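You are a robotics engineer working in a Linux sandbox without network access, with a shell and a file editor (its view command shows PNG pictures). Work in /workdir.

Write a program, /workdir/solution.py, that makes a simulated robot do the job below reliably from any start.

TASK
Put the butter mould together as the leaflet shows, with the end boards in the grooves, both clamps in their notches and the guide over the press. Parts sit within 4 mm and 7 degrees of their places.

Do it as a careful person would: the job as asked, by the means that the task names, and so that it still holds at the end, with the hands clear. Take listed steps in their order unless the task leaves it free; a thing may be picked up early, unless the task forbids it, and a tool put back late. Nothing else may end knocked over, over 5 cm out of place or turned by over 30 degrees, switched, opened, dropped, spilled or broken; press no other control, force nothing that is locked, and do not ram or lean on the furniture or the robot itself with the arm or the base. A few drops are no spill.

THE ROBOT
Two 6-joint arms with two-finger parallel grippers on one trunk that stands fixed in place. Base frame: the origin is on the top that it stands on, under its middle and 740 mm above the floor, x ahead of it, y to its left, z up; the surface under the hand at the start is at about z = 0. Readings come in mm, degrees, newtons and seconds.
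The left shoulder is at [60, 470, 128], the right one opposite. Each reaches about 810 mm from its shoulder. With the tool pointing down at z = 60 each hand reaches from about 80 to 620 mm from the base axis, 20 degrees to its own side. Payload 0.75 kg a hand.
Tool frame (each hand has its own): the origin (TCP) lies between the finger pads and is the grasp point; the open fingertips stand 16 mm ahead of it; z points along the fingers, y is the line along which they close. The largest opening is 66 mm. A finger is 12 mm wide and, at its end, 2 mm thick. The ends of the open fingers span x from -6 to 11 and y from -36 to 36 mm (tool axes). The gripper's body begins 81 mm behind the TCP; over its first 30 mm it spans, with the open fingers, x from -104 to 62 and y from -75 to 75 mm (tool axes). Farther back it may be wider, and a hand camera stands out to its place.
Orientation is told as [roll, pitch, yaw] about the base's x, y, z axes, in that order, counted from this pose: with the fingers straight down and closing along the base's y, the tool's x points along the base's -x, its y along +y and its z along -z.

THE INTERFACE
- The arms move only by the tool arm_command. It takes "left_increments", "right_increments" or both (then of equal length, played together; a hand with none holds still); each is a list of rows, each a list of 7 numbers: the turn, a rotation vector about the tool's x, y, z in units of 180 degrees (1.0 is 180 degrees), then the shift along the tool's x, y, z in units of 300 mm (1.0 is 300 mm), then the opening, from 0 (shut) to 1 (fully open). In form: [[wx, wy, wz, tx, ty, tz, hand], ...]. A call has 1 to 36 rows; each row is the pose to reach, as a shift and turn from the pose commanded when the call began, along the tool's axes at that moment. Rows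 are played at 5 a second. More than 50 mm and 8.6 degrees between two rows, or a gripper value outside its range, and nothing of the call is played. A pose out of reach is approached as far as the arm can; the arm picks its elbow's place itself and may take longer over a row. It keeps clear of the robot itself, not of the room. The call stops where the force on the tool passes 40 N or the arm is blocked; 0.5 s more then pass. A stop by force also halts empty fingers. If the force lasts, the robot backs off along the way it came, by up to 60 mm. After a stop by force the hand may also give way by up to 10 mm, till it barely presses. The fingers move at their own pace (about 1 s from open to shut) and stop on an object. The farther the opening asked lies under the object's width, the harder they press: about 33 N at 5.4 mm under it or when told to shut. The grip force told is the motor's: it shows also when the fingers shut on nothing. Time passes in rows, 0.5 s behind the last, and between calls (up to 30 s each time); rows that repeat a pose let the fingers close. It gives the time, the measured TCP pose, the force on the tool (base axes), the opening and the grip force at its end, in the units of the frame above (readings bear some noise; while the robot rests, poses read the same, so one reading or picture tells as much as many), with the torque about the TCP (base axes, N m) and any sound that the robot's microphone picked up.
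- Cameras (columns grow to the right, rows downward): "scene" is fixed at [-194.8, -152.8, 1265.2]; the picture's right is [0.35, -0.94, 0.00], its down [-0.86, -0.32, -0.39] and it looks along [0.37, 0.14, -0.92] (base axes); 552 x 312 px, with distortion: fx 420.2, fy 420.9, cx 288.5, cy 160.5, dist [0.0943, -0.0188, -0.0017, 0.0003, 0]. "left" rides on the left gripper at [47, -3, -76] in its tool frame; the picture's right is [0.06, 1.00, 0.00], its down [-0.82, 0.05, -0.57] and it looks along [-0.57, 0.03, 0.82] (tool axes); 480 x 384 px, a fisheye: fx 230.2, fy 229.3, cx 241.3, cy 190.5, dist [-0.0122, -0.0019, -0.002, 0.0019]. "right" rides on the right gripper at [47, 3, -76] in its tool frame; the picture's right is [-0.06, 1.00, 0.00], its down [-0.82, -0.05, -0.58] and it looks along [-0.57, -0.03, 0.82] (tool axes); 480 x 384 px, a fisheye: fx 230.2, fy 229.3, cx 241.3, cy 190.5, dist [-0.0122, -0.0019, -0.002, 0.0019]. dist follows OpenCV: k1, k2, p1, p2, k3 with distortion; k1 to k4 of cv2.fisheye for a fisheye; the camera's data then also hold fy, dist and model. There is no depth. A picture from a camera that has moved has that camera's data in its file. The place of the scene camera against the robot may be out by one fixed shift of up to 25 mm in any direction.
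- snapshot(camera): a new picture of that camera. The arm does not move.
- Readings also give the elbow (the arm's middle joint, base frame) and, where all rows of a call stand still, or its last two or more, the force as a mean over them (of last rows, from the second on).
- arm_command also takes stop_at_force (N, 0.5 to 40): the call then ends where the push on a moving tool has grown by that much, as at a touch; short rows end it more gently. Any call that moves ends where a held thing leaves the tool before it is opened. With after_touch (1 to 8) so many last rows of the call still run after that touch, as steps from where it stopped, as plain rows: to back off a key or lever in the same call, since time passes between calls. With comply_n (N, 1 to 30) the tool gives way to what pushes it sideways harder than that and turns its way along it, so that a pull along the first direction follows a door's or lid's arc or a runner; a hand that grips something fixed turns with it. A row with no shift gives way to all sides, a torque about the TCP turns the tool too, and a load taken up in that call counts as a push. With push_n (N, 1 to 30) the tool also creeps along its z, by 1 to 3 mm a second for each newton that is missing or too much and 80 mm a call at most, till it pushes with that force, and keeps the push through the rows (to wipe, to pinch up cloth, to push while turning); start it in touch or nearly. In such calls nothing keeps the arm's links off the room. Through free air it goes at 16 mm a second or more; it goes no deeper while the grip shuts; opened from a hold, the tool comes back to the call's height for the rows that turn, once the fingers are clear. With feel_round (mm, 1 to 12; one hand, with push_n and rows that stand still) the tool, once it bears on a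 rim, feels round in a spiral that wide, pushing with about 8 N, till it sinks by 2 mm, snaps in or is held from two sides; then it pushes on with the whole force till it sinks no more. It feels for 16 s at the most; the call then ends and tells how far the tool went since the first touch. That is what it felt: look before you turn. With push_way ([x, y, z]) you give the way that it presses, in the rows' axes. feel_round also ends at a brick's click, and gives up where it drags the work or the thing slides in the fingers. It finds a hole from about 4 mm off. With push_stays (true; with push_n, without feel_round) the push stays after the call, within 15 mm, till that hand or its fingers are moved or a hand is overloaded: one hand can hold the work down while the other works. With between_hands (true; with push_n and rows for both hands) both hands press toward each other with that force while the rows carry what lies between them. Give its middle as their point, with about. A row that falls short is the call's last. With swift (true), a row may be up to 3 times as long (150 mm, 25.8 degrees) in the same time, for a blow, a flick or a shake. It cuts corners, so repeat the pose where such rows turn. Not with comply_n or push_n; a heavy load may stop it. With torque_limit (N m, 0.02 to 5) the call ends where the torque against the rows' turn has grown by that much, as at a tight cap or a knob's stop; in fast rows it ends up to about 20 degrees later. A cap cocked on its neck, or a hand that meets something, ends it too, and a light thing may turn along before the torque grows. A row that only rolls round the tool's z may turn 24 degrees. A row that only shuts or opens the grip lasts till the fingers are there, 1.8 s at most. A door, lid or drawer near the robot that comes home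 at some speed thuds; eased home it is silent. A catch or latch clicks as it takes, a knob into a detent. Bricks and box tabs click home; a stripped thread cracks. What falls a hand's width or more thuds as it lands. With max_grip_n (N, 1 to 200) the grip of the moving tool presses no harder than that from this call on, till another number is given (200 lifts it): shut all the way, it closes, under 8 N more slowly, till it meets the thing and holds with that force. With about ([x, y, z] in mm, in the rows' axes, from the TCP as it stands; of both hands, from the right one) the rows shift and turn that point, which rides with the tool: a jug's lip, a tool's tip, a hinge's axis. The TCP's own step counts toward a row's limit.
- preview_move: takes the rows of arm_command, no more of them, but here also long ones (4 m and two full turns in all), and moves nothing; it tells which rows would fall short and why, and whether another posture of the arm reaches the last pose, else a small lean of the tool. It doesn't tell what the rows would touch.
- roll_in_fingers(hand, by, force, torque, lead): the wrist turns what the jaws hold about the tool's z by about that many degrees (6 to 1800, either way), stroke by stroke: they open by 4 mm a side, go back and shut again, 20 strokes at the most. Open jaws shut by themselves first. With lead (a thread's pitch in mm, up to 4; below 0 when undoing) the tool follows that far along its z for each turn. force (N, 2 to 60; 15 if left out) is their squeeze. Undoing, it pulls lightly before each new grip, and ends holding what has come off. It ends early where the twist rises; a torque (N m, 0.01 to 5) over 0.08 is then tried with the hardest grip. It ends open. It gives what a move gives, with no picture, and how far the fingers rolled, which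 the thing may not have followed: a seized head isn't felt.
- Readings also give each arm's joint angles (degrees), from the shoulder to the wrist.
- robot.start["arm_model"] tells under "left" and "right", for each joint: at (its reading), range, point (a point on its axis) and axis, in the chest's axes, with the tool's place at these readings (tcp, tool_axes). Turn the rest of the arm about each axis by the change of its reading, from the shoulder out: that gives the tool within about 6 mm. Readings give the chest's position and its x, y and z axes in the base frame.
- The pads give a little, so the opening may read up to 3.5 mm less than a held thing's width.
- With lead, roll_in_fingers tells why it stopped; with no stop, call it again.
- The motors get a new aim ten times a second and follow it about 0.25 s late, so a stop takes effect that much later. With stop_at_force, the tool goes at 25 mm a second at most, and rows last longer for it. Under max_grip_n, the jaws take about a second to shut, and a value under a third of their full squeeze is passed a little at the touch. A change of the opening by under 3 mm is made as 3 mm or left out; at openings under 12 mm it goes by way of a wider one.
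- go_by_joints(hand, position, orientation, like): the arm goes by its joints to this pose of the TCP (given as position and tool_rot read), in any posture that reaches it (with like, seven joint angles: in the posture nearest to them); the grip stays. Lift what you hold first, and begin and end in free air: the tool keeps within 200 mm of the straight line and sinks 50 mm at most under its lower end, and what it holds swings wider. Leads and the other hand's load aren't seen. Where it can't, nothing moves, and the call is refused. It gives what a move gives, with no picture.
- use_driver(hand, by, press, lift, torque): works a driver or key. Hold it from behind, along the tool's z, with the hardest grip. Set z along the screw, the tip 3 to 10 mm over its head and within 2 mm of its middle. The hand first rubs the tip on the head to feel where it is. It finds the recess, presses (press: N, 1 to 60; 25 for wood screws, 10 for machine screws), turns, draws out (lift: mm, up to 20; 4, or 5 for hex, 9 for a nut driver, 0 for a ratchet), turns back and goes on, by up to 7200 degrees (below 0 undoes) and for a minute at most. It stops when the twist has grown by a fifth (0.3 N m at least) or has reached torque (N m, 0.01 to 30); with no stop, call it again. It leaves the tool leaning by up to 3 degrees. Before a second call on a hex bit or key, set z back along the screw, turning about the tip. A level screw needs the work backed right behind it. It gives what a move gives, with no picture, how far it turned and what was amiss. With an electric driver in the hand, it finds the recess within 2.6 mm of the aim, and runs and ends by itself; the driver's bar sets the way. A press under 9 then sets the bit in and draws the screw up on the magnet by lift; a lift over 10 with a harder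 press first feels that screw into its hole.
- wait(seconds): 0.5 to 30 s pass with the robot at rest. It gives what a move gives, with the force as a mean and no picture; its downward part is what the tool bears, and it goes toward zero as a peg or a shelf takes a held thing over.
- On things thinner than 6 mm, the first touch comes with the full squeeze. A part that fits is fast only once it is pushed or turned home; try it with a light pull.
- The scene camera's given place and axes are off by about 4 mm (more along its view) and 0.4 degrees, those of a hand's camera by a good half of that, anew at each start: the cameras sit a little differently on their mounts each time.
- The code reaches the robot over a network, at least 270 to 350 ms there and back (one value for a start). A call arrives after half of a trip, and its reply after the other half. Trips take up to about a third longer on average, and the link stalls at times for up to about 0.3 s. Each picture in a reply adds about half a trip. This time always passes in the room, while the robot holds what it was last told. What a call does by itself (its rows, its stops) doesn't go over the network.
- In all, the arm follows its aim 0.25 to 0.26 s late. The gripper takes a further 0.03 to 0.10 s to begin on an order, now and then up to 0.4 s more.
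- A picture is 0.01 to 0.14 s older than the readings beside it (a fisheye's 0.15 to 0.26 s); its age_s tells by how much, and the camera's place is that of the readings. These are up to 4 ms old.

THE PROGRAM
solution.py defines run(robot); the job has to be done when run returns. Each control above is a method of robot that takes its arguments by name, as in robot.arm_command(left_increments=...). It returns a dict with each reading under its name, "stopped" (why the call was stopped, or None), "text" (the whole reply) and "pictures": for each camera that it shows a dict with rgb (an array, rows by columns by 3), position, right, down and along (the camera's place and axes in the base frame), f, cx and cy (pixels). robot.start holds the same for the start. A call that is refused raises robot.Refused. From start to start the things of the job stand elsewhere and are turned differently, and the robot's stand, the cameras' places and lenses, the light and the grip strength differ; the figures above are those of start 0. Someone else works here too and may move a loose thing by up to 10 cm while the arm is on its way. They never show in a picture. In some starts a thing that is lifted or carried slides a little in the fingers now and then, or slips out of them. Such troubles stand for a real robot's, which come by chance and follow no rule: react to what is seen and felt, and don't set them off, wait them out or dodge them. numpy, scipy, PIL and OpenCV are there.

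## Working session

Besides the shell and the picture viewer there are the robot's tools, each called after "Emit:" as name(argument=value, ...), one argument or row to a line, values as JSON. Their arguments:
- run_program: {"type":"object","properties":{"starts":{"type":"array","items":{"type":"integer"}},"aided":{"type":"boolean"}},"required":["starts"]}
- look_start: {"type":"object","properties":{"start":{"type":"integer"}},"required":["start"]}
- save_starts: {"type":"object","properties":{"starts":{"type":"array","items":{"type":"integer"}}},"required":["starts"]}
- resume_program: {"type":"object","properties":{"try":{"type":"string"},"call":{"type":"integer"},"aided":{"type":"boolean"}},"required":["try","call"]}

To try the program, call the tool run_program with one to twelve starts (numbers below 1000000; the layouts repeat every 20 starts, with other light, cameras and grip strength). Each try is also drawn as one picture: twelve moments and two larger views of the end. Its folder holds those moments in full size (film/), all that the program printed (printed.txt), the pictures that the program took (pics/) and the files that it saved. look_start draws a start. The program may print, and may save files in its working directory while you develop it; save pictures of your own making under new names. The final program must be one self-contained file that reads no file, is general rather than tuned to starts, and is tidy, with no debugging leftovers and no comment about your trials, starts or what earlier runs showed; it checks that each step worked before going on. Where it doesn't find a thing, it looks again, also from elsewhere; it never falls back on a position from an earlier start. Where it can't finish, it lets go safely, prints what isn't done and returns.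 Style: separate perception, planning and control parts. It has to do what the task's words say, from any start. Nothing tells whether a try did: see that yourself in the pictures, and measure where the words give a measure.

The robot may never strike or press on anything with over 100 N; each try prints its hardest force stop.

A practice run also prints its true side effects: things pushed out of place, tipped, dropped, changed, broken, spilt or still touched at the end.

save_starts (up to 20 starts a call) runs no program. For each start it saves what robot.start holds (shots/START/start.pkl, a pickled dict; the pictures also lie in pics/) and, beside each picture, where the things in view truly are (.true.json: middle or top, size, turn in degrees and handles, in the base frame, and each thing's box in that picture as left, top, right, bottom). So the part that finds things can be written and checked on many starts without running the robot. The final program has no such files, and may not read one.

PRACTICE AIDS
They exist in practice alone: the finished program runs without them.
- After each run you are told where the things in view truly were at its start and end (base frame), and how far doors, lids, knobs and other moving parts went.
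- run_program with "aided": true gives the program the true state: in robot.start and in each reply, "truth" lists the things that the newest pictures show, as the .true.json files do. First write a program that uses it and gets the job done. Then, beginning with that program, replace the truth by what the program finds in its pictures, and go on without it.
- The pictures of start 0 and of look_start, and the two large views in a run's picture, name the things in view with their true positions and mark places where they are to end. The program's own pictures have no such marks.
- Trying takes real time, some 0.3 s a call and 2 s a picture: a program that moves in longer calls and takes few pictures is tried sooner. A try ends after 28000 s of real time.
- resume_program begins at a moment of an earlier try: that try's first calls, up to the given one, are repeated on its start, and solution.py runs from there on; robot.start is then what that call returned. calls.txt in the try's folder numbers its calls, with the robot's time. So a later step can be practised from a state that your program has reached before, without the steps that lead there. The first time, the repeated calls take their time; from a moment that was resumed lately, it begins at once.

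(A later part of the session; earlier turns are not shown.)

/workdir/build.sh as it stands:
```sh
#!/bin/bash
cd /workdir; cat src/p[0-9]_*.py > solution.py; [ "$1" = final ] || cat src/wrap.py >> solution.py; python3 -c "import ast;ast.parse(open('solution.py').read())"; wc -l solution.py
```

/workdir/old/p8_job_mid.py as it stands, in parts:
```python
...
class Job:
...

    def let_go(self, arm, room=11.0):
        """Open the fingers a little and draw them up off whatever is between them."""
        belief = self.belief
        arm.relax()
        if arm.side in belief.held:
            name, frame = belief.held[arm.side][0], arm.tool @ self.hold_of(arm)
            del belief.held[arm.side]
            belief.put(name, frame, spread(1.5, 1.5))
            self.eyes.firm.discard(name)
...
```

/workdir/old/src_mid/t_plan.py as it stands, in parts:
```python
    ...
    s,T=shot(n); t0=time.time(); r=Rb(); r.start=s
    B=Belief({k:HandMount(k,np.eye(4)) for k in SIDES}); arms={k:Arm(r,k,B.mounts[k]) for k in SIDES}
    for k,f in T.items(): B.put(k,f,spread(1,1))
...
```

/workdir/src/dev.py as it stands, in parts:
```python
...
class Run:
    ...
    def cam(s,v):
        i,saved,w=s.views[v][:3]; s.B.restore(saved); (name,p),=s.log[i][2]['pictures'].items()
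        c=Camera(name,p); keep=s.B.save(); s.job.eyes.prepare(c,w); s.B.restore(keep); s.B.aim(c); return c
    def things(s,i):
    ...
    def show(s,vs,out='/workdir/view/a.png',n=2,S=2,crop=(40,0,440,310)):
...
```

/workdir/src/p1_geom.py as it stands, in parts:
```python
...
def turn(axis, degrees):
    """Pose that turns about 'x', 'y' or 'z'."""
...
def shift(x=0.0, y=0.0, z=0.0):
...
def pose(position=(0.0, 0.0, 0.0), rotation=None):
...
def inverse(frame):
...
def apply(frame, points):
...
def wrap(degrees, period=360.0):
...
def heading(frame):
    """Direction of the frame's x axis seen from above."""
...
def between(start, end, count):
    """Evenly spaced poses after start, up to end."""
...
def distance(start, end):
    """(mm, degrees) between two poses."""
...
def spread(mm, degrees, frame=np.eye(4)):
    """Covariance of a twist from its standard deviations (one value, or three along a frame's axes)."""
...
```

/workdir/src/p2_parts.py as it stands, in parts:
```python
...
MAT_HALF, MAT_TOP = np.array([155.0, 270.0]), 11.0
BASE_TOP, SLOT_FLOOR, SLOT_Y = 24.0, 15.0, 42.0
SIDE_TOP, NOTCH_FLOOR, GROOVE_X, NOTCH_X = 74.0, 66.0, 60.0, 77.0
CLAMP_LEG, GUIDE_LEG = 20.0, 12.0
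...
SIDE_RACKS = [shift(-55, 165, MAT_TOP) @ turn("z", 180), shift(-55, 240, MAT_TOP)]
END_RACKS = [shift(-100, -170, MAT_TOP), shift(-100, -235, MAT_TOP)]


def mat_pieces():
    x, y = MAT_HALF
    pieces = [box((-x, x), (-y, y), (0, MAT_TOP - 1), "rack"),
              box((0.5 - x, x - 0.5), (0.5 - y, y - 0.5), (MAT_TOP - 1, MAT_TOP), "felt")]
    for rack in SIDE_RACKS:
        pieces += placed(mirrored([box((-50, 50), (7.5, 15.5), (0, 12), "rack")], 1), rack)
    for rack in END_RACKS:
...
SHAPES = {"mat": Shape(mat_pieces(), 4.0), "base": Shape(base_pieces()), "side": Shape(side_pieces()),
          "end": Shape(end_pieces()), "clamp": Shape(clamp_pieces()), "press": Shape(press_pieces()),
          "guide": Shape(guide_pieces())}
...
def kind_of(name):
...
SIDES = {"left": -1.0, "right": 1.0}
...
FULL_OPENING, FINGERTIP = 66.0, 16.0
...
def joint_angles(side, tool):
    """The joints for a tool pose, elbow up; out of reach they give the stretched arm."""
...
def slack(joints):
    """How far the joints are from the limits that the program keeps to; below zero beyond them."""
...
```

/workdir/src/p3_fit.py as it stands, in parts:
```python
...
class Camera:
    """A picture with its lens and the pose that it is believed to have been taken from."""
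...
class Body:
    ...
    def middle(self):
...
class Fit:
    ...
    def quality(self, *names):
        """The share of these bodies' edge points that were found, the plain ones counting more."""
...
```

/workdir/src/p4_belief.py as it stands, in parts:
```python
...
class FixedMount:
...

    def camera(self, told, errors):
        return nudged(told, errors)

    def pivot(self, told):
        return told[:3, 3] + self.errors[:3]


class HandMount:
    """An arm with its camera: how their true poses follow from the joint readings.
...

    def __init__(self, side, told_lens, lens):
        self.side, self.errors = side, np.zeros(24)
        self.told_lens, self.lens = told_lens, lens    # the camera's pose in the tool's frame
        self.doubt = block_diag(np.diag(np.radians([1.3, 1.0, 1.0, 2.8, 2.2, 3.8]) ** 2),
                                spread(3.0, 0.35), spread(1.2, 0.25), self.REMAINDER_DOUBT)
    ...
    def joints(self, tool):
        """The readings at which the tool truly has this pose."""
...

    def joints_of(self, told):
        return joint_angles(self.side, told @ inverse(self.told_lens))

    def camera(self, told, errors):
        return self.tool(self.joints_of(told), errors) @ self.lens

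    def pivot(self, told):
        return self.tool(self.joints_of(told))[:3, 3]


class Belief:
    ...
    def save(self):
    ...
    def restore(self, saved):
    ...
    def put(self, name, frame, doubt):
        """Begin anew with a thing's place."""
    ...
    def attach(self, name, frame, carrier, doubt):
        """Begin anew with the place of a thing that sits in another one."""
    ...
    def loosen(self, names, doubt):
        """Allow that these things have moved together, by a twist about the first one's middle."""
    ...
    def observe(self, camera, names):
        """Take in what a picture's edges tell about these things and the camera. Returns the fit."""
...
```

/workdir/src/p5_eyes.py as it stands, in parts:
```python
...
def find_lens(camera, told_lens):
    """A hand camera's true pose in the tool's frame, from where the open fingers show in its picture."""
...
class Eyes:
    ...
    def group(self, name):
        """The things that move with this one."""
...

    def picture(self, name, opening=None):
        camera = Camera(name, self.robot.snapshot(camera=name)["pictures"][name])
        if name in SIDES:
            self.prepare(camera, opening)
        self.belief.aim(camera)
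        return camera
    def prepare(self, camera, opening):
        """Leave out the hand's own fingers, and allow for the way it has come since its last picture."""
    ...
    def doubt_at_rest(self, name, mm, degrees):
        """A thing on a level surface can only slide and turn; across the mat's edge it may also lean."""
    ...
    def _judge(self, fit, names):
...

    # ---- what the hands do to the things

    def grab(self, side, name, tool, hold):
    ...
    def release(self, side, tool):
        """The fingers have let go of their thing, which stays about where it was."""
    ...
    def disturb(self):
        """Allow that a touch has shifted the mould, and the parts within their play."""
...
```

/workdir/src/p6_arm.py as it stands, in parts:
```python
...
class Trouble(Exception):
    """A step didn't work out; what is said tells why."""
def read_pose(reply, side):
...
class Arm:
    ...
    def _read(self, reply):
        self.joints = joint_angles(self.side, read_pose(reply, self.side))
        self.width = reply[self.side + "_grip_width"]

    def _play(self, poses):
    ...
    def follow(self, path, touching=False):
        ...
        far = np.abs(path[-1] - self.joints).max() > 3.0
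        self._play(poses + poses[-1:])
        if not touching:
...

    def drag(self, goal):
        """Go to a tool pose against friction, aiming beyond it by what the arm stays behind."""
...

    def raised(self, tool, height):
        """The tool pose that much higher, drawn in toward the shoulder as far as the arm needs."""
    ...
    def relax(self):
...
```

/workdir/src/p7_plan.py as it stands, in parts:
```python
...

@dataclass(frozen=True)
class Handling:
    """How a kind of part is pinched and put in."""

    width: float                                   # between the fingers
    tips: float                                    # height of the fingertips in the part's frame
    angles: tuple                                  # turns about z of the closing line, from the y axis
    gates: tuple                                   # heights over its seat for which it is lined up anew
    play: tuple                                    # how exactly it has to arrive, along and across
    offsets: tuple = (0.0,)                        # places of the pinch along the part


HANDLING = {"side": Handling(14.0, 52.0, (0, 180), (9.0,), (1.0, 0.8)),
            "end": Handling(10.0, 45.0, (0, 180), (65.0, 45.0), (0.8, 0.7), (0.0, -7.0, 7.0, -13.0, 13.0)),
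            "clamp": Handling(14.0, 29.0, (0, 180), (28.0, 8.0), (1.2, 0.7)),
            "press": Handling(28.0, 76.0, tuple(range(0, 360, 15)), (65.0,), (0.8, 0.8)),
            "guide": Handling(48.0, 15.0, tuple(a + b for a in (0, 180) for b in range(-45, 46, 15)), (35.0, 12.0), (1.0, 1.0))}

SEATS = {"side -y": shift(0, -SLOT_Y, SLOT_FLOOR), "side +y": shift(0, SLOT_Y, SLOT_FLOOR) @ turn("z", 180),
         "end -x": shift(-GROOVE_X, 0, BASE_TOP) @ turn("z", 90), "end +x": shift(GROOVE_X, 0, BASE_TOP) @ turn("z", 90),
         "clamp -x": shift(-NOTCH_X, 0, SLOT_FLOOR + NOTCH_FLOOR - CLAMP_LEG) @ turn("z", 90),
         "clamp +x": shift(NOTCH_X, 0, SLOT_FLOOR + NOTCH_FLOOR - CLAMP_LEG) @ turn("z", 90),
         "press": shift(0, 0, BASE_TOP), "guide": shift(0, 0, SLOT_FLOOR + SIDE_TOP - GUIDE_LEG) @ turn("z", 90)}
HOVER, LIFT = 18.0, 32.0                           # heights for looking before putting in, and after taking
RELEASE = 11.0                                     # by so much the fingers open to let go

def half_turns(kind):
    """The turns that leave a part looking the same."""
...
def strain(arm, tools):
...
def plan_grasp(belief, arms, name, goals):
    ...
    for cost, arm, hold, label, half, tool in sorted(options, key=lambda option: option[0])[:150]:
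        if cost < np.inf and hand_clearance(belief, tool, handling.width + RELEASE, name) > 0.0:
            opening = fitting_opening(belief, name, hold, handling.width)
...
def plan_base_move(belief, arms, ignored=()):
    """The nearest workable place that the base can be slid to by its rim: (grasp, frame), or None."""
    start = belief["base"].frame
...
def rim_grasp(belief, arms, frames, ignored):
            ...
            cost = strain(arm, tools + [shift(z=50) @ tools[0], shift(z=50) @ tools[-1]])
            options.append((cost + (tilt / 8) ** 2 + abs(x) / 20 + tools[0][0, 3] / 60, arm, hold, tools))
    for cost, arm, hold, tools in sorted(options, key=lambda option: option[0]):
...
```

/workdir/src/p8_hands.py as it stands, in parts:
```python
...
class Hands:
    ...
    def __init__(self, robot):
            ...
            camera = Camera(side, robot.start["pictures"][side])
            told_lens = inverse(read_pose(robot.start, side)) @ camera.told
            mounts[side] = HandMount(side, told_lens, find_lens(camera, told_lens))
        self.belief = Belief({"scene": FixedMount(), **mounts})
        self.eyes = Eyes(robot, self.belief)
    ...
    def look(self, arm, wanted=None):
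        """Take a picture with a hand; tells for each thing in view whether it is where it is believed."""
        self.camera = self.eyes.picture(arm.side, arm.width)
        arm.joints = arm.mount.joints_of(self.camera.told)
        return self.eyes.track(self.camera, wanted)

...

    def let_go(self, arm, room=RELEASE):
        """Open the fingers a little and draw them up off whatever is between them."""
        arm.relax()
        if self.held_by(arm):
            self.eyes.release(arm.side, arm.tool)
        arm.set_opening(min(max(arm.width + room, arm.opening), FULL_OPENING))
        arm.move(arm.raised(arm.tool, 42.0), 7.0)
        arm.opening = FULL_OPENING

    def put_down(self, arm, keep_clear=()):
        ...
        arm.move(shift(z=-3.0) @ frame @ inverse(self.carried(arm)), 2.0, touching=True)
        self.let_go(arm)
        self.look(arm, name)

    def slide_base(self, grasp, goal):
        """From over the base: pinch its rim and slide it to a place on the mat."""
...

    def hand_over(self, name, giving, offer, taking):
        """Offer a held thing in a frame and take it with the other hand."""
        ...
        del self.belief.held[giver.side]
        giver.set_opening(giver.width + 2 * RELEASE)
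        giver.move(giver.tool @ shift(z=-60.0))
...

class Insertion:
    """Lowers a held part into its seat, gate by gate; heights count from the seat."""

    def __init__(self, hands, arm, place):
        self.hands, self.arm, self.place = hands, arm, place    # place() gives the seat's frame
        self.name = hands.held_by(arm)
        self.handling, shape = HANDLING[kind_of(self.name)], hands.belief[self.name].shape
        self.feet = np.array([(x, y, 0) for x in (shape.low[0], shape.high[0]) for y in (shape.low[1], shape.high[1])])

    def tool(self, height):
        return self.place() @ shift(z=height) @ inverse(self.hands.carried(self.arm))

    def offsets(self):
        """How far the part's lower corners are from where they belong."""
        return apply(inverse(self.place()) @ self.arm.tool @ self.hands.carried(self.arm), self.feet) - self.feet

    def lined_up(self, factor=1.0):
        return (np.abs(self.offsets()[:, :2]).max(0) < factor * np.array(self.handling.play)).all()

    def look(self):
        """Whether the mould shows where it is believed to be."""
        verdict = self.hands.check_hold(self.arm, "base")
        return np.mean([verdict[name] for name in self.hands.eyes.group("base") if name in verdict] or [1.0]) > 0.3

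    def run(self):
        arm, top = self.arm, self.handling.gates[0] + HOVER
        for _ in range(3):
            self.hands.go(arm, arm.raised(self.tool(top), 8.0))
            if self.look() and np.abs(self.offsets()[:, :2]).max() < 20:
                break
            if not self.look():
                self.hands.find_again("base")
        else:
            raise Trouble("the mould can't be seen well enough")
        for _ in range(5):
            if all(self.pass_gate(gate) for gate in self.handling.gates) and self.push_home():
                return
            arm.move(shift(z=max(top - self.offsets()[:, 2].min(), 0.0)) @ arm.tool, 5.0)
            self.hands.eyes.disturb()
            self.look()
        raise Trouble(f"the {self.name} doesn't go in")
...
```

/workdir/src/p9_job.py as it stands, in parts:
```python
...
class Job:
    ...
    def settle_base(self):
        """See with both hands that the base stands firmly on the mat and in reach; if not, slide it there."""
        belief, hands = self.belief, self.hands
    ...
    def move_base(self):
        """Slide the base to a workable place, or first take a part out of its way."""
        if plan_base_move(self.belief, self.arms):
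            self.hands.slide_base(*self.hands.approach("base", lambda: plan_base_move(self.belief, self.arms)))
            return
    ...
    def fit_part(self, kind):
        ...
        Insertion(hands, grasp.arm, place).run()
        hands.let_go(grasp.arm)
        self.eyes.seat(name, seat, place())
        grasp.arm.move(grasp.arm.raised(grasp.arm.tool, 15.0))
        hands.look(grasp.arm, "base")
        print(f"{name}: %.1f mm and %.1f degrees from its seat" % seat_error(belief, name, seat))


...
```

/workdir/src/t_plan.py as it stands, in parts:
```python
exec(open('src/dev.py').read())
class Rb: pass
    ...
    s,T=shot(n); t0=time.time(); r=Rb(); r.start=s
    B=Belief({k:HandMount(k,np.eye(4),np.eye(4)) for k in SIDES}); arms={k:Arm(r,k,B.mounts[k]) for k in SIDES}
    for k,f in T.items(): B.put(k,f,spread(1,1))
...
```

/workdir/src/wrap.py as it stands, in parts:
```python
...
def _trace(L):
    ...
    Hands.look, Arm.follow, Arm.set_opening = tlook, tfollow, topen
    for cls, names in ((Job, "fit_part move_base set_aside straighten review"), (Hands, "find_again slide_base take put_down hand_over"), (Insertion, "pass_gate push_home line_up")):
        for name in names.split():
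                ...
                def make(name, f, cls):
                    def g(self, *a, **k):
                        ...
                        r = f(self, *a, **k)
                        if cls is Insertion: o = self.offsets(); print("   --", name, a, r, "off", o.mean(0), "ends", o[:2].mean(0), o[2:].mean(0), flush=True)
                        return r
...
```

View /workdir/view/a.png

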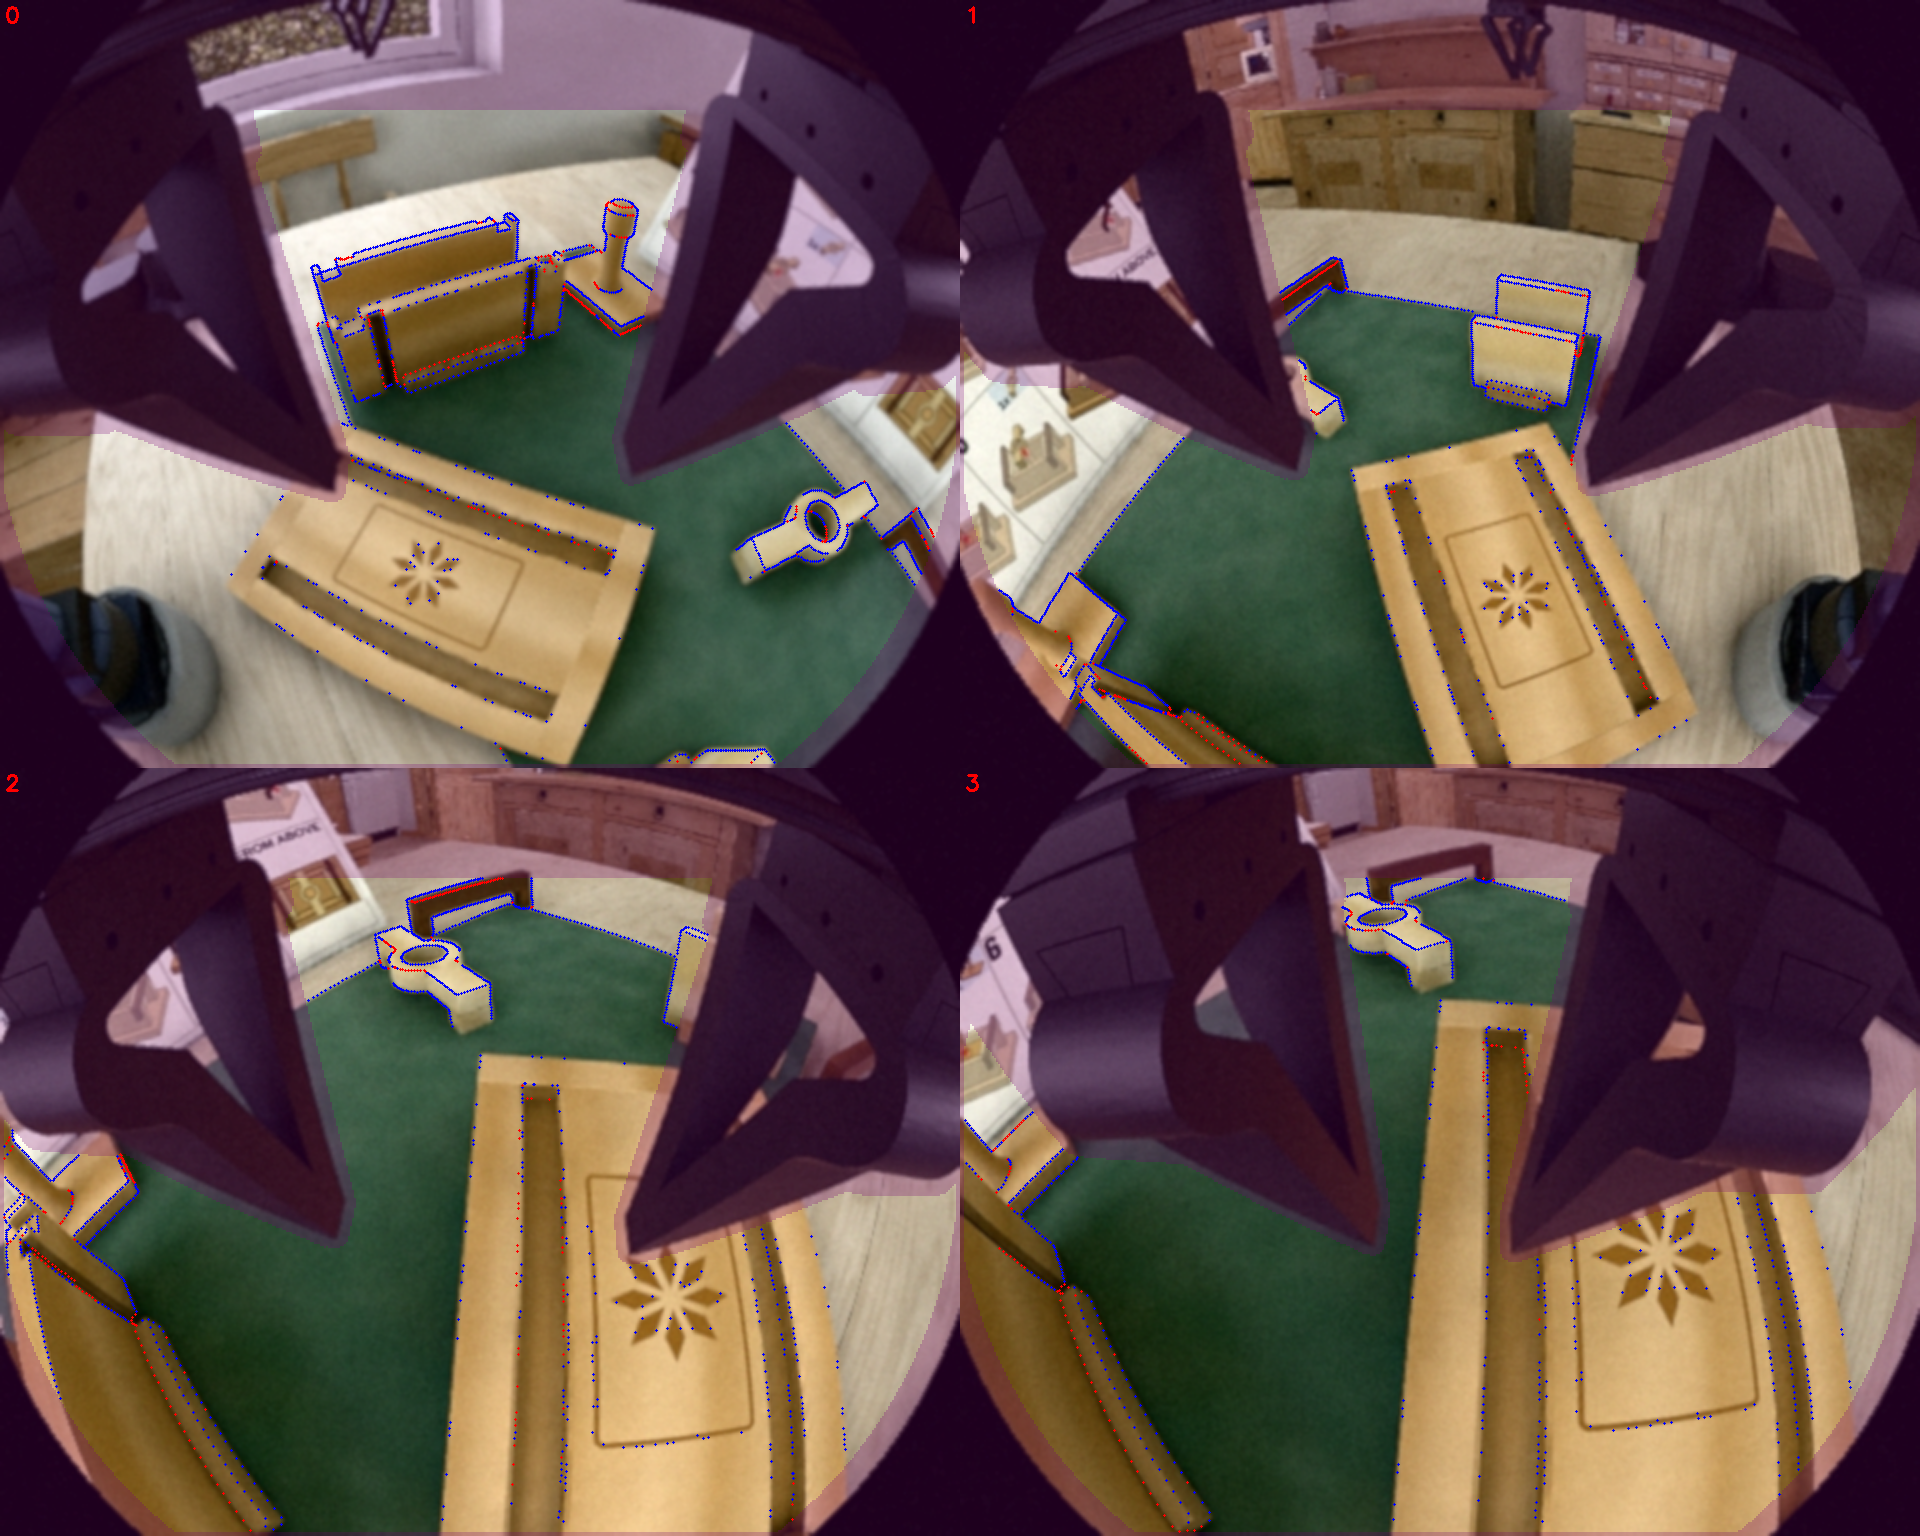

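```bash
cd /workdir; cp -r src src_v010; python3 - <<'E'
import re
def sub(f,a,b,n=1):
    s=open(f).read(); assert s.count(a)>=1,(f,a); open(f,'w').write(s.replace(a,b) if n==0 else s.replace(a,b,n))
f='src/p4_belief.py'
sub(f,'''    def __init__(self, side, told_lens, lens):
        self.side, self.errors = side, np.zeros(24)
        self.told_lens, self.lens = told_lens, lens    # the camera's pose in the tool's frame
''','''    def __init__(self, side, lens):
        self.side, self.errors = side, np.zeros(24)
        self.lens = lens                           # the camera's pose in the tool's frame
''')
sub(f,'''    def joints_of(self, told):
        return joint_angles(self.side, told @ inverse(self.told_lens))

    def camera(self, told, errors):
        return self.tool(self.joints_of(told), errors) @ self.lens

    def pivot(self, told):
        return self.tool(self.joints_of(told))[:3, 3]
''','''    def camera(self, told, errors):
        """The camera's true pose for a told pose of the tool."""
        return self.tool(joint_angles(self.side, told), errors) @ self.lens

    def pivot(self, told):
        return self.tool(joint_angles(self.side, told))[:3, 3]
''')
f='src/p5_eyes.py'
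sub(f,'''    def picture(self, name, opening=None):
        camera = Camera(name, self.robot.snapshot(camera=name)["pictures"][name])
        if name in SIDES:
            self.prepare(camera, opening)
''','''    def picture(self, name, told_tool=None, opening=None):
        """A new picture of the scene camera, or of a hand at rest with these readings."""
        camera = Camera(name, self.robot.snapshot(camera=name)["pictures"][name])
        if name in SIDES:
            camera.told = told_tool
            self.prepare(camera, opening)
''')
sub(f,'''    # ---- what the hands do to the things
''','''    def examine(self, camera, name):
        """Fit a seated part afresh: it may sit high or askew, and a side may lean in its slot.

        Returns whether it shows at the place where it is now believed to be, None if it doesn't show.
        """
        belief, saved, fits = self.belief, self.belief.save(), []
        seat, = (seat for seat, part in self.seated.items() if part == name)
        place = belief["base"].frame @ SEATS[seat]
        stories = [(belief[name].frame, None), (place @ shift(z=5.0), spread((1.5, 1.5, 5.0), (1.5, 3.0, 1.0), place))]
        if kind_of(name) == "side":
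            stories += [(place @ shift(0, 0, 6) @ turn("x", angle) @ shift(0, 0, -4.5), spread(0.8, (3.0, 0.5, 0.5), place))
                        for angle in (0, -15, 15)]
        for frame, doubt in stories:
            if doubt is not None:
                belief.attach(name, frame, "base", doubt)
            belief.loosen(self.group("base"), self.doubt_at_rest("base", 1.0, 0.7))
            fit = belief.observe(camera, self.group("base"))
            fits.append((fit.merit - 2 * self.SURPRISE * (doubt is not None), fit, belief.save()))
            belief.restore(saved)
        _, fit, fitted = max(fits, key=lambda each: each[0])
        self.last[name] = " ".join("%.0f:%.2f" % (m, f.quality(name)) for m, f, _ in fits)
        if fit is not fits[0][1] and fit.quality(name) > self.MATCHED:
            belief.restore(fitted)
        belief.aim(camera)
        return self._judge(fit, [name]).get(name)

    # ---- what the hands do to the things
''')
f='src/p6_arm.py'
sub(f,'self._play(poses + poses[-1:])','self._play(poses + 2 * poses[-1:])')
s=open(f).read(); a=s.index('    def drag(self'); b=s.index('    def raised(self'); open(f,'w').write(s[:a]+s[b:])
sub(f,'''        self.joints = joint_angles(self.side, read_pose(reply, self.side))
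        self.width = reply[self.side + "_grip_width"]
''','''        self.told, self.width = read_pose(reply, self.side), reply[self.side + "_grip_width"]
        self.joints = joint_angles(self.side, self.told)
''')
f='src/p7_plan.py'
s=open(f).read(); a=s.index('@dataclass(frozen=True)\nclass Handling'); b=s.index('def half_turns')
s=s[:a]+'''@dataclass(frozen=True)
class Handling:
    """How a kind of part is pinched and put in."""

    width: float                                   # between the fingers
    tips: float                                    # height of the fingertips in the part's frame
    angles: tuple                                  # turns about z of the closing line, from the y axis
    gates: tuple                                   # heights over its seat at which it has to fit into something
    play: tuple                                    # how exactly it has to arrive there, along and across
    last: float = 2.5                              # the height from which it slides home by its own weight
    release: float = 11.0                          # by so much the fingers open to let it go
    offsets: tuple = (0.0,)                        # places of the pinch along the part


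HANDLING = {"side": Handling(14.0, 42.0, (0, 180), (9.0,), (1.4, 0.9), release=24.0),
            "end": Handling(10.0, 36.0, (0, 180), (65.0,), (1.0, 0.7), 11.0, 20.0, (0.0, -7.0, 7.0, -13.0, 13.0)),
            "clamp": Handling(14.0, 29.0, (0, 180), (28.0, 8.0), (1.2, 0.6)),
            "press": Handling(28.0, 76.0, tuple(range(0, 360, 15)), (65.0,), (0.9, 0.9), release=16.0),
            "guide": Handling(48.0, 15.0, tuple(a + b for a in (0, 180) for b in range(-45, 46, 15)), (35.0, 12.0), (1.0, 1.0))}
HOVER = 18.0                                       # the height over a gate from which the seat is looked at
LIFT = 32.0                                        # the height at which a taken part is looked at


'''+s[b:]
s=s.replace('handling.width + RELEASE','handling.width + handling.release')
s=s.replace("abs(x) / 20 + tools[0][0, 3] / 60","abs(x) / 20 + tools[0][0, 3] / 20")
s=s.replace("that the base can be slid to by its rim","that the base can be moved to by its rim")
open(f,'w').write(s)
f='src/p2_parts.py'
sub(f,'''END_RACKS = [shift(-100, -170, MAT_TOP), shift(-100, -235, MAT_TOP)]
''','''END_RACKS = [shift(-100, -170, MAT_TOP), shift(-100, -235, MAT_TOP)]

# The parts' places in the base's frame, in the leaflet's order.
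SEATS = {"side -y": shift(0, -SLOT_Y, SLOT_FLOOR), "side +y": shift(0, SLOT_Y, SLOT_FLOOR) @ turn("z", 180),
         "end -x": shift(-GROOVE_X, 0, BASE_TOP) @ turn("z", 90), "end +x": shift(GROOVE_X, 0, BASE_TOP) @ turn("z", 90),
         "clamp -x": shift(-NOTCH_X, 0, SLOT_FLOOR + NOTCH_FLOOR - CLAMP_LEG) @ turn("z", 90),
         "clamp +x": shift(NOTCH_X, 0, SLOT_FLOOR + NOTCH_FLOOR - CLAMP_LEG) @ turn("z", 90),
         "press": shift(0, 0, BASE_TOP), "guide": shift(0, 0, SLOT_FLOOR + SIDE_TOP - GUIDE_LEG) @ turn("z", 90)}
''')
f='src/p8_hands.py'
sub(f,'''            told_lens = inverse(read_pose(robot.start, side)) @ camera.told
            mounts[side] = HandMount(side, told_lens, find_lens(camera, told_lens))
''','''            mounts[side] = HandMount(side, find_lens(camera, inverse(read_pose(robot.start, side)) @ camera.told))
''')
sub(f,'''        self.camera = self.eyes.picture(arm.side, arm.width)
        arm.joints = arm.mount.joints_of(self.camera.told)
''','''        self.camera = self.eyes.picture(arm.side, arm.told, arm.width)
''')
sub(f,'''    def let_go(self, arm, room=RELEASE):
        """Open the fingers a little and draw them up off whatever is between them."""
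        arm.relax()
        if self.held_by(arm):
            self.eyes.release(arm.side, arm.tool)
        arm.set_opening(min(max(arm.width + room, arm.opening), FULL_OPENING))
        arm.move(arm.raised(arm.tool, 42.0), 7.0)
''','''    def let_go(self, arm, room=11.0):
        """Open the fingers by so much and draw them up off whatever is between them."""
        arm.relax()
        if self.held_by(arm):
            self.eyes.release(arm.side, arm.tool)
        arm.set_opening(min(max(arm.width + room, arm.opening), FULL_OPENING))
        arm.move(arm.raised(arm.tool, 48.0), 7.0)
''')
sub(f,'''        self.let_go(arm)
        self.look(arm, name)
''','''        self.let_go(arm, HANDLING[kind_of(name)].release)
        self.look(arm, name)
''')
s=open(f).read(); a=s.index('    def slide_base'); b=s.index('    def hand_over')
s=s[:a]+'''    def shift_base(self, grasp, goal):
        """From over the base: pinch its rim and carry it, just off the mat, to a new place."""
        arm = grasp.arm
        self.take("base", grasp)
        start, hold = self.belief["base"].frame, inverse(self.carried(arm))
        level = shift(*start[:2, 3], MAT_TOP) @ turn("z", heading(start))
        for frame in [level, *between(level, goal, int(np.dot(distance(level, goal), (1.0, 1.5)) / 40) + 1)]:
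            tool = shift(z=9.0) @ frame @ hold
            arm.move(tool, 5.0, touching=frame is not level)
            if distance(arm.tool, tool)[0] > 18.0:
                break
        frame = arm.tool @ inverse(hold)
        level = shift(*frame[:2, 3], MAT_TOP) @ turn("z", heading(frame))
        arm.move(shift(z=-1.0) @ level @ hold, 3.0, touching=True)
        self.let_go(arm, 9.0)
        self.belief.put("base", level, spread((3.0, 3.0, 0.7), (0.5, 0.5, 3.0)))

    def straighten(self, name, grasp, upright):
        """Stand a leaning side up in its slot, by shutting the fingers round it."""
        arm, tool = grasp.arm, upright @ grasp.hold
        astride = pose(0.4 * (self.belief[name].middle - apply(upright, SHAPES["side"].middle)) * (1, 1, 0)) @ tool
        arm.opening = FULL_OPENING
        self.go(arm, arm.raised(astride, 55.0))
        arm.move(shift(z=10.0) @ astride, 5.0)
        arm.move(shift(z=10.0) @ tool, 2.0)
        arm.set_opening(grasp.width + 3.0)
        self.let_go(arm, HANDLING["side"].release)
        self.belief.attach(name, upright, "base", spread(0.8, (3.0, 0.3, 0.4), upright))

'''+s[b:]
s=s.replace("giver.set_opening(giver.width + 2 * RELEASE)","giver.set_opening(min(giver.width + 22.0, FULL_OPENING))")
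a=s.index('class Insertion')
s=s[:a]+'''class Insertion:
    """Lowers a held part into its seat, gate by gate; heights count from the seat.

    It is never pressed: where it comes to bear on something it is lifted, looked at and tried again.
    """

    TRIES = ((0, 0), (0, 0), (0, 1.1), (0, -1.1), (1.3, 0), (-1.3, 0), (0, 2.0), (0, -2.0))
    LEAD = 5.0                                     # so far the arm aims below the part at a gate

    def __init__(self, hands, arm, place):
        self.hands, self.arm, self.place = hands, arm, place    # place() gives the seat's frame
        self.name = hands.held_by(arm)
        self.handling, shape = HANDLING[kind_of(self.name)], hands.belief[self.name].shape
        self.feet = np.array([(x, y, 0) for x in (shape.low[0], shape.high[0]) for y in (shape.low[1], shape.high[1])])
        self.stance = np.eye(4)                    # how the part is meant to hang, in the seat's frame

    def tool(self, height):
        return self.place() @ shift(z=height) @ self.stance @ inverse(self.hands.carried(self.arm))

    def offsets(self):
        """How far the part's lower corners are from where they would be at height zero."""
        frame = inverse(self.place()) @ self.arm.tool @ self.hands.carried(self.arm)
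        return apply(frame, self.feet) - apply(self.stance, self.feet)

    def height(self):
        return float(self.offsets()[:, 2].mean())

    def lined_up(self, factor=1.0):
        return (np.abs(self.offsets()[:, :2]).max(0) < factor * np.array(self.handling.play)).all()

    def look(self):
        """Whether the mould shows where it is believed to be."""
        verdict = self.hands.check_hold(self.arm, "base")
        return np.mean([verdict[name] for name in self.hands.eyes.group("base") if name in verdict] or [1.0]) > 0.3

    def run(self):
        self.arrive()
        for gate in self.handling.gates:
            for miss in self.TRIES:
                if self.pass_gate(gate, shift(*miss)):
                    break
                self.arm.move(shift(z=gate + 12.0 - self.offsets()[:, 2].min()) @ self.arm.tool, 4.0)
                self.hands.eyes.disturb()
            else:
                raise Trouble(f"the {self.name} doesn't go in")
        if not self.descend(self.handling.last):
            raise Trouble(f"the {self.name} sticks above its seat")

    def arrive(self):
        """Bring the part over its seat and see the mould under it."""
        for _ in range(3):
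            self.hands.go(self.arm, self.arm.raised(self.tool(self.handling.gates[0] + HOVER), 8.0))
            if not (self.look() or self.look()):
                self.hands.find_again("base")
            elif np.abs(self.offsets()[:, :2]).max() < 20:
                return
        raise Trouble("the mould can't be seen well enough")

    def pass_gate(self, gate, miss):
        """Aim so far beside a gate and lower the part through it."""
        if kind_of(self.name) == "side":
            passed = self.tilt_in(gate, miss)
        else:
            self.stance = miss
            self.line_up(gate)
            passed = self.sink(gate - 5.0)
        self.stance = np.eye(4)
        self.look()
        return passed and self.offsets()[:, 2].max() < gate - 2.0

    def tilt_in(self, gate, miss):
        """Dip one corner of a side into the slot, draw it to the slot's end, and lower the other one."""
        def tilted(end, outward, degrees):
            corner = shift(x=end * SHAPES["side"].high[0])
            return miss @ shift(x=end * outward) @ corner @ turn("y", end * degrees) @ inverse(corner)

        def ease(end):
            self.stance = tilted(end, -3.0, 3.5)
            return slack(self.arm.mount.joints(self.tool(gate + 10.0)))

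        end = max((-1, 1), key=ease)
        self.stance = tilted(end, -3.0, 3.5)
        self.line_up(gate)
        if not self.sink(gate - 5.0):
            return False
        for self.stance in (tilted(end, 2.5, 3.5), tilted(end, 2.5, 0.0)):
            self.arm.move(self.tool(gate - 6.5), 2.0, touching=True)
        return True

    def line_up(self, gate):
        """Hover exactly over a gate, coming down a little with every correction."""
        if self.height() > gate + 14.0:
            self.arm.move(self.tool(gate + 11.0), 4.0)
        for _ in range(3):
            self.look()
            if self.height() < gate - 3.0 or (self.height() < gate + 10.0 and self.lined_up(1.3)):
                return
            for _ in range(4):
                height = self.height()
                self.arm.move(self.tool(np.clip(height - 1.5, min(max(height, gate + 3.0), gate + 4.5), gate + 8.5)), 3.0)
                if self.lined_up():
                    break

    def sink(self, height):
        """Lower the part to a height with little force; False if it comes to bear on something before."""
        while self.height() > height + 1.0:
            before = self.height()
            self.arm.move(self.tool(max(before - self.LEAD, height - 2.5)), 2.0, touching=True)
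            if self.height() > max(before - 0.6, height + 1.0):
                return False
        return True

    def descend(self, height):
        """Lower the part between what guides it, keeping it in the middle."""
        while self.height() > height + 8.0:
            aim = max(self.height() - 14.0, height + 5.0)
            self.arm.move(self.tool(aim), 4.0)
            if self.height() > aim + 6.0:
                return False
            self.look()
        return self.sink(height + 1.0)
'''
open(f,'w').write(s)
f='src/p9_job.py'
sub(f,'self.hands.slide_base(','self.hands.shift_base(')
sub(f,'if not, slide it there','if not, move it there')
sub(f,'"""Slide the base to a workable place','"""Bring the base to a workable place')
sub(f,'''        hands.let_go(grasp.arm)
        self.eyes.seat(name, seat, place())
        grasp.arm.move(grasp.arm.raised(grasp.arm.tool, 15.0))
        hands.look(grasp.arm, "base")
        print(f"{name}: %.1f mm and %.1f degrees from its seat" % seat_error(belief, name, seat))
''','''        hands.let_go(grasp.arm, HANDLING[kind].release)
        self.eyes.seat(name, seat, place())
        grasp.arm.move(grasp.arm.raised(grasp.arm.tool, 15.0))
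        hands.look(grasp.arm, "base")
        for seat, part in seated.items():
            if part == name or (kind == "end" and kind_of(part) == "side"):
                seen = self.eyes.examine(hands.camera, part)
                print(f"{part}: {seen} {self.eyes.last[part]} %.1f mm and %.1f degrees from its seat" % seat_error(belief, part, seat))
                if kind_of(part) == "side" and seat_error(belief, part, seat)[1] > 6.0:
                    upright = seat_frame(belief, seat, seated)
                    hold = inverse(upright) @ upright @ pinch((0, 0, 42.0), 0, 0)
                    options = [(strain(arm, [shift(z=up) @ upright @ hold for up in (0, 55)]) + cost, arm, hold)
                               for arm in self.arms.values() for hold, cost in holds("side")]
                    _, arm, hold = min(options, key=lambda option: option[0])
                    hands.straighten(part, Grasp(arm, hold, 14.0, FULL_OPENING), upright)
                    hands.look(arm, "base")
''')
f='src/wrap.py'
sub(f,'"find_again slide_base take put_down hand_over"), (Insertion, "pass_gate push_home line_up")','"find_again shift_base straighten take put_down hand_over"), (Insertion, "pass_gate sink descend line_up")')
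sub(f,'print("   --", name, a, r,','print("   --", name, a[:1], a[1][:2, 3] if len(a) > 1 else "", r,')
f='src/dev.py'
sub(f,'''        c=Camera(name,p); keep''','''        c=Camera(name,p); j=i
        while s.log[j][0]=='snapshot': j-=1
        c.told=read_pose(s.log[j][2],name); keep''')
sub('src/t_plan.py','HandMount(k,np.eye(4),np.eye(4))','HandMount(k,np.eye(4))')
E
grep -n RELEASE src/p*.py; ./build.sh; export OMP_NUM_THREADS=1; python3 src/t_plan.py | cut -c1-250
```

```text
2127 solution.py
0 r[219.  -3.]->[243.  -3.] 24mm 10deg yaw 0 sL:t0,x0,o54,e79 sL:t0,x0,o54,e47 eR:t6,x-7,o50,e75 eR:t6,x-7,o50,e58 cR:t0,x0,o54,e68 cR:t6,x0,o54,e53 pL:t6,x0,o66,e49 gL:t6,x0,o66,e64 0.1+0.7
1 l[249.   5.]->[249.  -7.] 12mm 10deg yaw -76 sL:t0,x0,o54,e60 sL:t0,x0,o54,e65 eR:t6,x-7,o50,e81 eR:t12,x0,o50,e46 cR:t0,x0,o54,e80 cR:t12,x0,o54,e38 pL:t6,x0,o66,e53 gR:t6,x0,o66,e66 0.1+0.8
2 l[218.   3.]->[242.   3.] 24mm 20deg yaw 15 sL:t0,x0,o54,e82 sL:t0,x0,o54,e49 eR:t6,x-7,o50,e77 eR:t12,x0,o50,e54 cR:t0,x0,o54,e72 cR:t12,x0,o54,e50 pL:t0,x0,o66,e48 gR:t6,x0,o66,e63 0.1+0.7
3 l[217.  11.]->[253. -25.] 51mm 0deg yaw -90 sL:t0,x0,o54,e61 sL:t0,x0,o54,e46 eR:t6,x-7,o50,e86 eR:t12,x0,o50,e46 cR:t0,x0,o54,e87 cR:t12,x0,o54,e38 pL:t6,x0,o66,e43 gL:t6,x0,o66,e47 0.1+0.7
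4 l[196.  52.]->[268.  52.] 72mm 20deg yaw -10 sL:t0,x0,o54,e89 sL:t0,x0,o54,e68 eR:t12,x0,o50,e56 eR:t12,x0,o50,e41 cR:t6,x0,o54,e46 cR:t12,x0,o54,e39 pL:t6,x0,o66,e68 gL:t12,x0,o66,e82 0.1+0.8
5 r[198. -65.]->[258. -53.] 61mm 10deg yaw -26 sL:t0,x0,o54,e55 sL:t12,x0,o54,e40 eR:t6,x-7,o50,e81 eR:t6,x7,o50,e80 cR:t0,x0,o54,e72 cR:t0,x0,o54,e71 pL:t12,x0,o66,e41 gL:t12,x0,o66,e48 0.1+0.7
6 l[199. -48.]->[259. -12.] 70mm 80deg yaw -76 sL:t0,x0,o54,e56 sL:t0,x0,o54,e62 eR:t6,x-7,o50,e81 eR:t12,x0,o50,e47 cR:t0,x0,o54,e80 cR:t12,x0,o54,e40 pL:t6,x0,o66,e49 gR:t0,x0,o64,e58 0.4+0.7
7 l[198.   8.]->[246. -28.] 60mm 30deg yaw 89 sL:t0,x0,o54,e61 sL:t6,x0,o54,e57 eR:t6,x-7,o50,e87 eR:t6,x-7,o50,e45 cR:t0,x0,o54,e89 cR:t12,x0,o54,e40 pL:t6,x0,o66,e43 gR:t6,x0,o66,e69 0.1+0.7
8 l[239.   3.]->[263.  15.] 27mm 10deg yaw -1 sL:t0,x0,o54,e82 sL:t0,x0,o54,e52 eR:t6,x-7,o50,e67 eR:t12,x0,o34,e54 cR:t0,x0,o54,e59 cR:t12,x0,o54,e51 pL:t0,x0,o66,e49 gR:t12,x0,o66,e59 0.1+0.9
9 l[201. -13.]->[273. -13.] 72mm 10deg yaw 13 sL:t0,x0,o54,e73 sL:t6,x0,o54,e33 eR:t6,x-7,o50,e78 eR:t12,x0,o34,e54 cR:t0,x0,o54,e74 cR:t12,x0,o54,e49 pL:t6,x0,o66,e44 gL:t6,x0,o66,e55 0.1+0.9
10 l[233. -15.]->[269. -15.] 36mm 30deg yaw -8 sL:t0,x0,o54,e71 sL:t6,x0,o54,e43 eR:t6,x-7,o50,e74 eR:t6,x7,o50,e61 cR:t0,x0,o54,e66 [ho right o58 [ 317. -322.]->[292.  99.]] cL:t12,x0,o54,e42 pL:t6,x0,o66,e42 gL:t0,x0,o66,e44 0.1+2.8
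11 aside guide [396.  -2.]->[ 393. -180.] r[195. -73.]->[279. -61.] 85mm 10deg yaw -20 sL:t0,x0,o54,e49 sL:t18,x0,o54,e36 eR:t6,x-7,o50,e82 eR:t6,x-7,o50,e77 cR:t0,x0,o30,e74 cR:t6,x0,o54,e75 pL:t18,x0,o66,e45 gR:t0,x0,o59,e71 12.1+0.8
12 r[236. -74.]->[236. -62.] 12mm 10deg yaw -88 sL:t6,x0,o54,e57 sL:t6,x0,o54,e44 eR:t6,x-7,o50,e96 eR:t6,x7,o50,e63 cR:t0,x0,o38,e97 cR:t0,x0,o54,e53 pL:t12,x0,o66,e41 gR:t6,x0,o66,e82 0.1+0.7
13 l[170.  52.]->[170.  40.] 12mm 40deg yaw -52 sL:t0,x0,o54,e91 sL:t24,x0,o54,e53 eR:t6,x7,o50,e73 eR:t12,x0,o50,e44 cR:t0,x0,o54,e69 cR:t12,x0,o54,e37 pL:t0,x0,o66,e71 gL:t0,x0,o66,e78 0.2+0.7
14 r[196.  13.]->[244. -23.] 60mm 0deg yaw -90 sL:t0,x0,o54,e63 sL:t0,x0,o54,e49 eR:t6,x-7,o50,e86 eR:t12,x0,o50,e47 cR:t0,x0,o54,e88 cR:t12,x0,o54,e38 pL:t6,x0,o66,e46 gR:t6,x0,o66,e68 0.1+0.7
15 l[227.   9.]->[275.   9.] 48mm 0deg yaw 7 sL:t0,x0,o54,e79 sL:t0,x0,o54,e46 eR:t6,x-7,o50,e70 eR:t12,x0,o50,e48 cR:t0,x0,o54,e64 cR:t12,x0,o54,e44 pL:t6,x0,o66,e48 gR:t6,x0,o66,e57 0.1+0.7
16 l[244.  50.]->[268.   2.] 54mm 40deg yaw 18 sL:t0,x0,o54,e78 sL:t0,x0,o54,e42 eR:t6,x-7,o50,e75 eR:t12,x0,o50,e46 cR:t0,x0,o54,e72 [ho right o29 [ 215. -277.]->[267. 152.]] cL:t6,x0,o54,e58 pL:t6,x0,o66,e51 gL:t6,x0,o66,e62 0.3+2.8
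17  sL:t0,x0,o54,e51 sL:t6,x0,o54,e43 eR:t6,x-7,o50,e87 eR:t12,x0,o21,e50 cR:t0,x0,o54,e88 cR:t12,x0,o54,e42 pL:t12,x0,o66,e44 gR:t0,x0,o66,e65 0.0+0.9
18 l[207. 116.]->[243.  44.] 81mm 10deg yaw -2 sL:t0,x0,o54,e91 sL:t0,x0,o54,e67 eR:t6,x-7,o50,e58 eR:t12,x0,o50,e47 cR:t6,x0,o54,e58 cR:t12,x0,o54,e44 pL:t0,x0,o66,e64 gL:t6,x0,o66,e78 0.2+1.1
19 l[199.  -1.]->[259. -13.] 61mm 30deg yaw -81 sL:t0,x0,o54,e54 sL:t0,x0,o54,e63 eR:t6,x-7,o50,e82 eR:t12,x0,o50,e44 cR:t0,x0,o54,e82 cR:t12,x0,o54,e36 pL:t6,x0,o66,e49 gR:t0,x0,o66,e59 0.1+0.8
```

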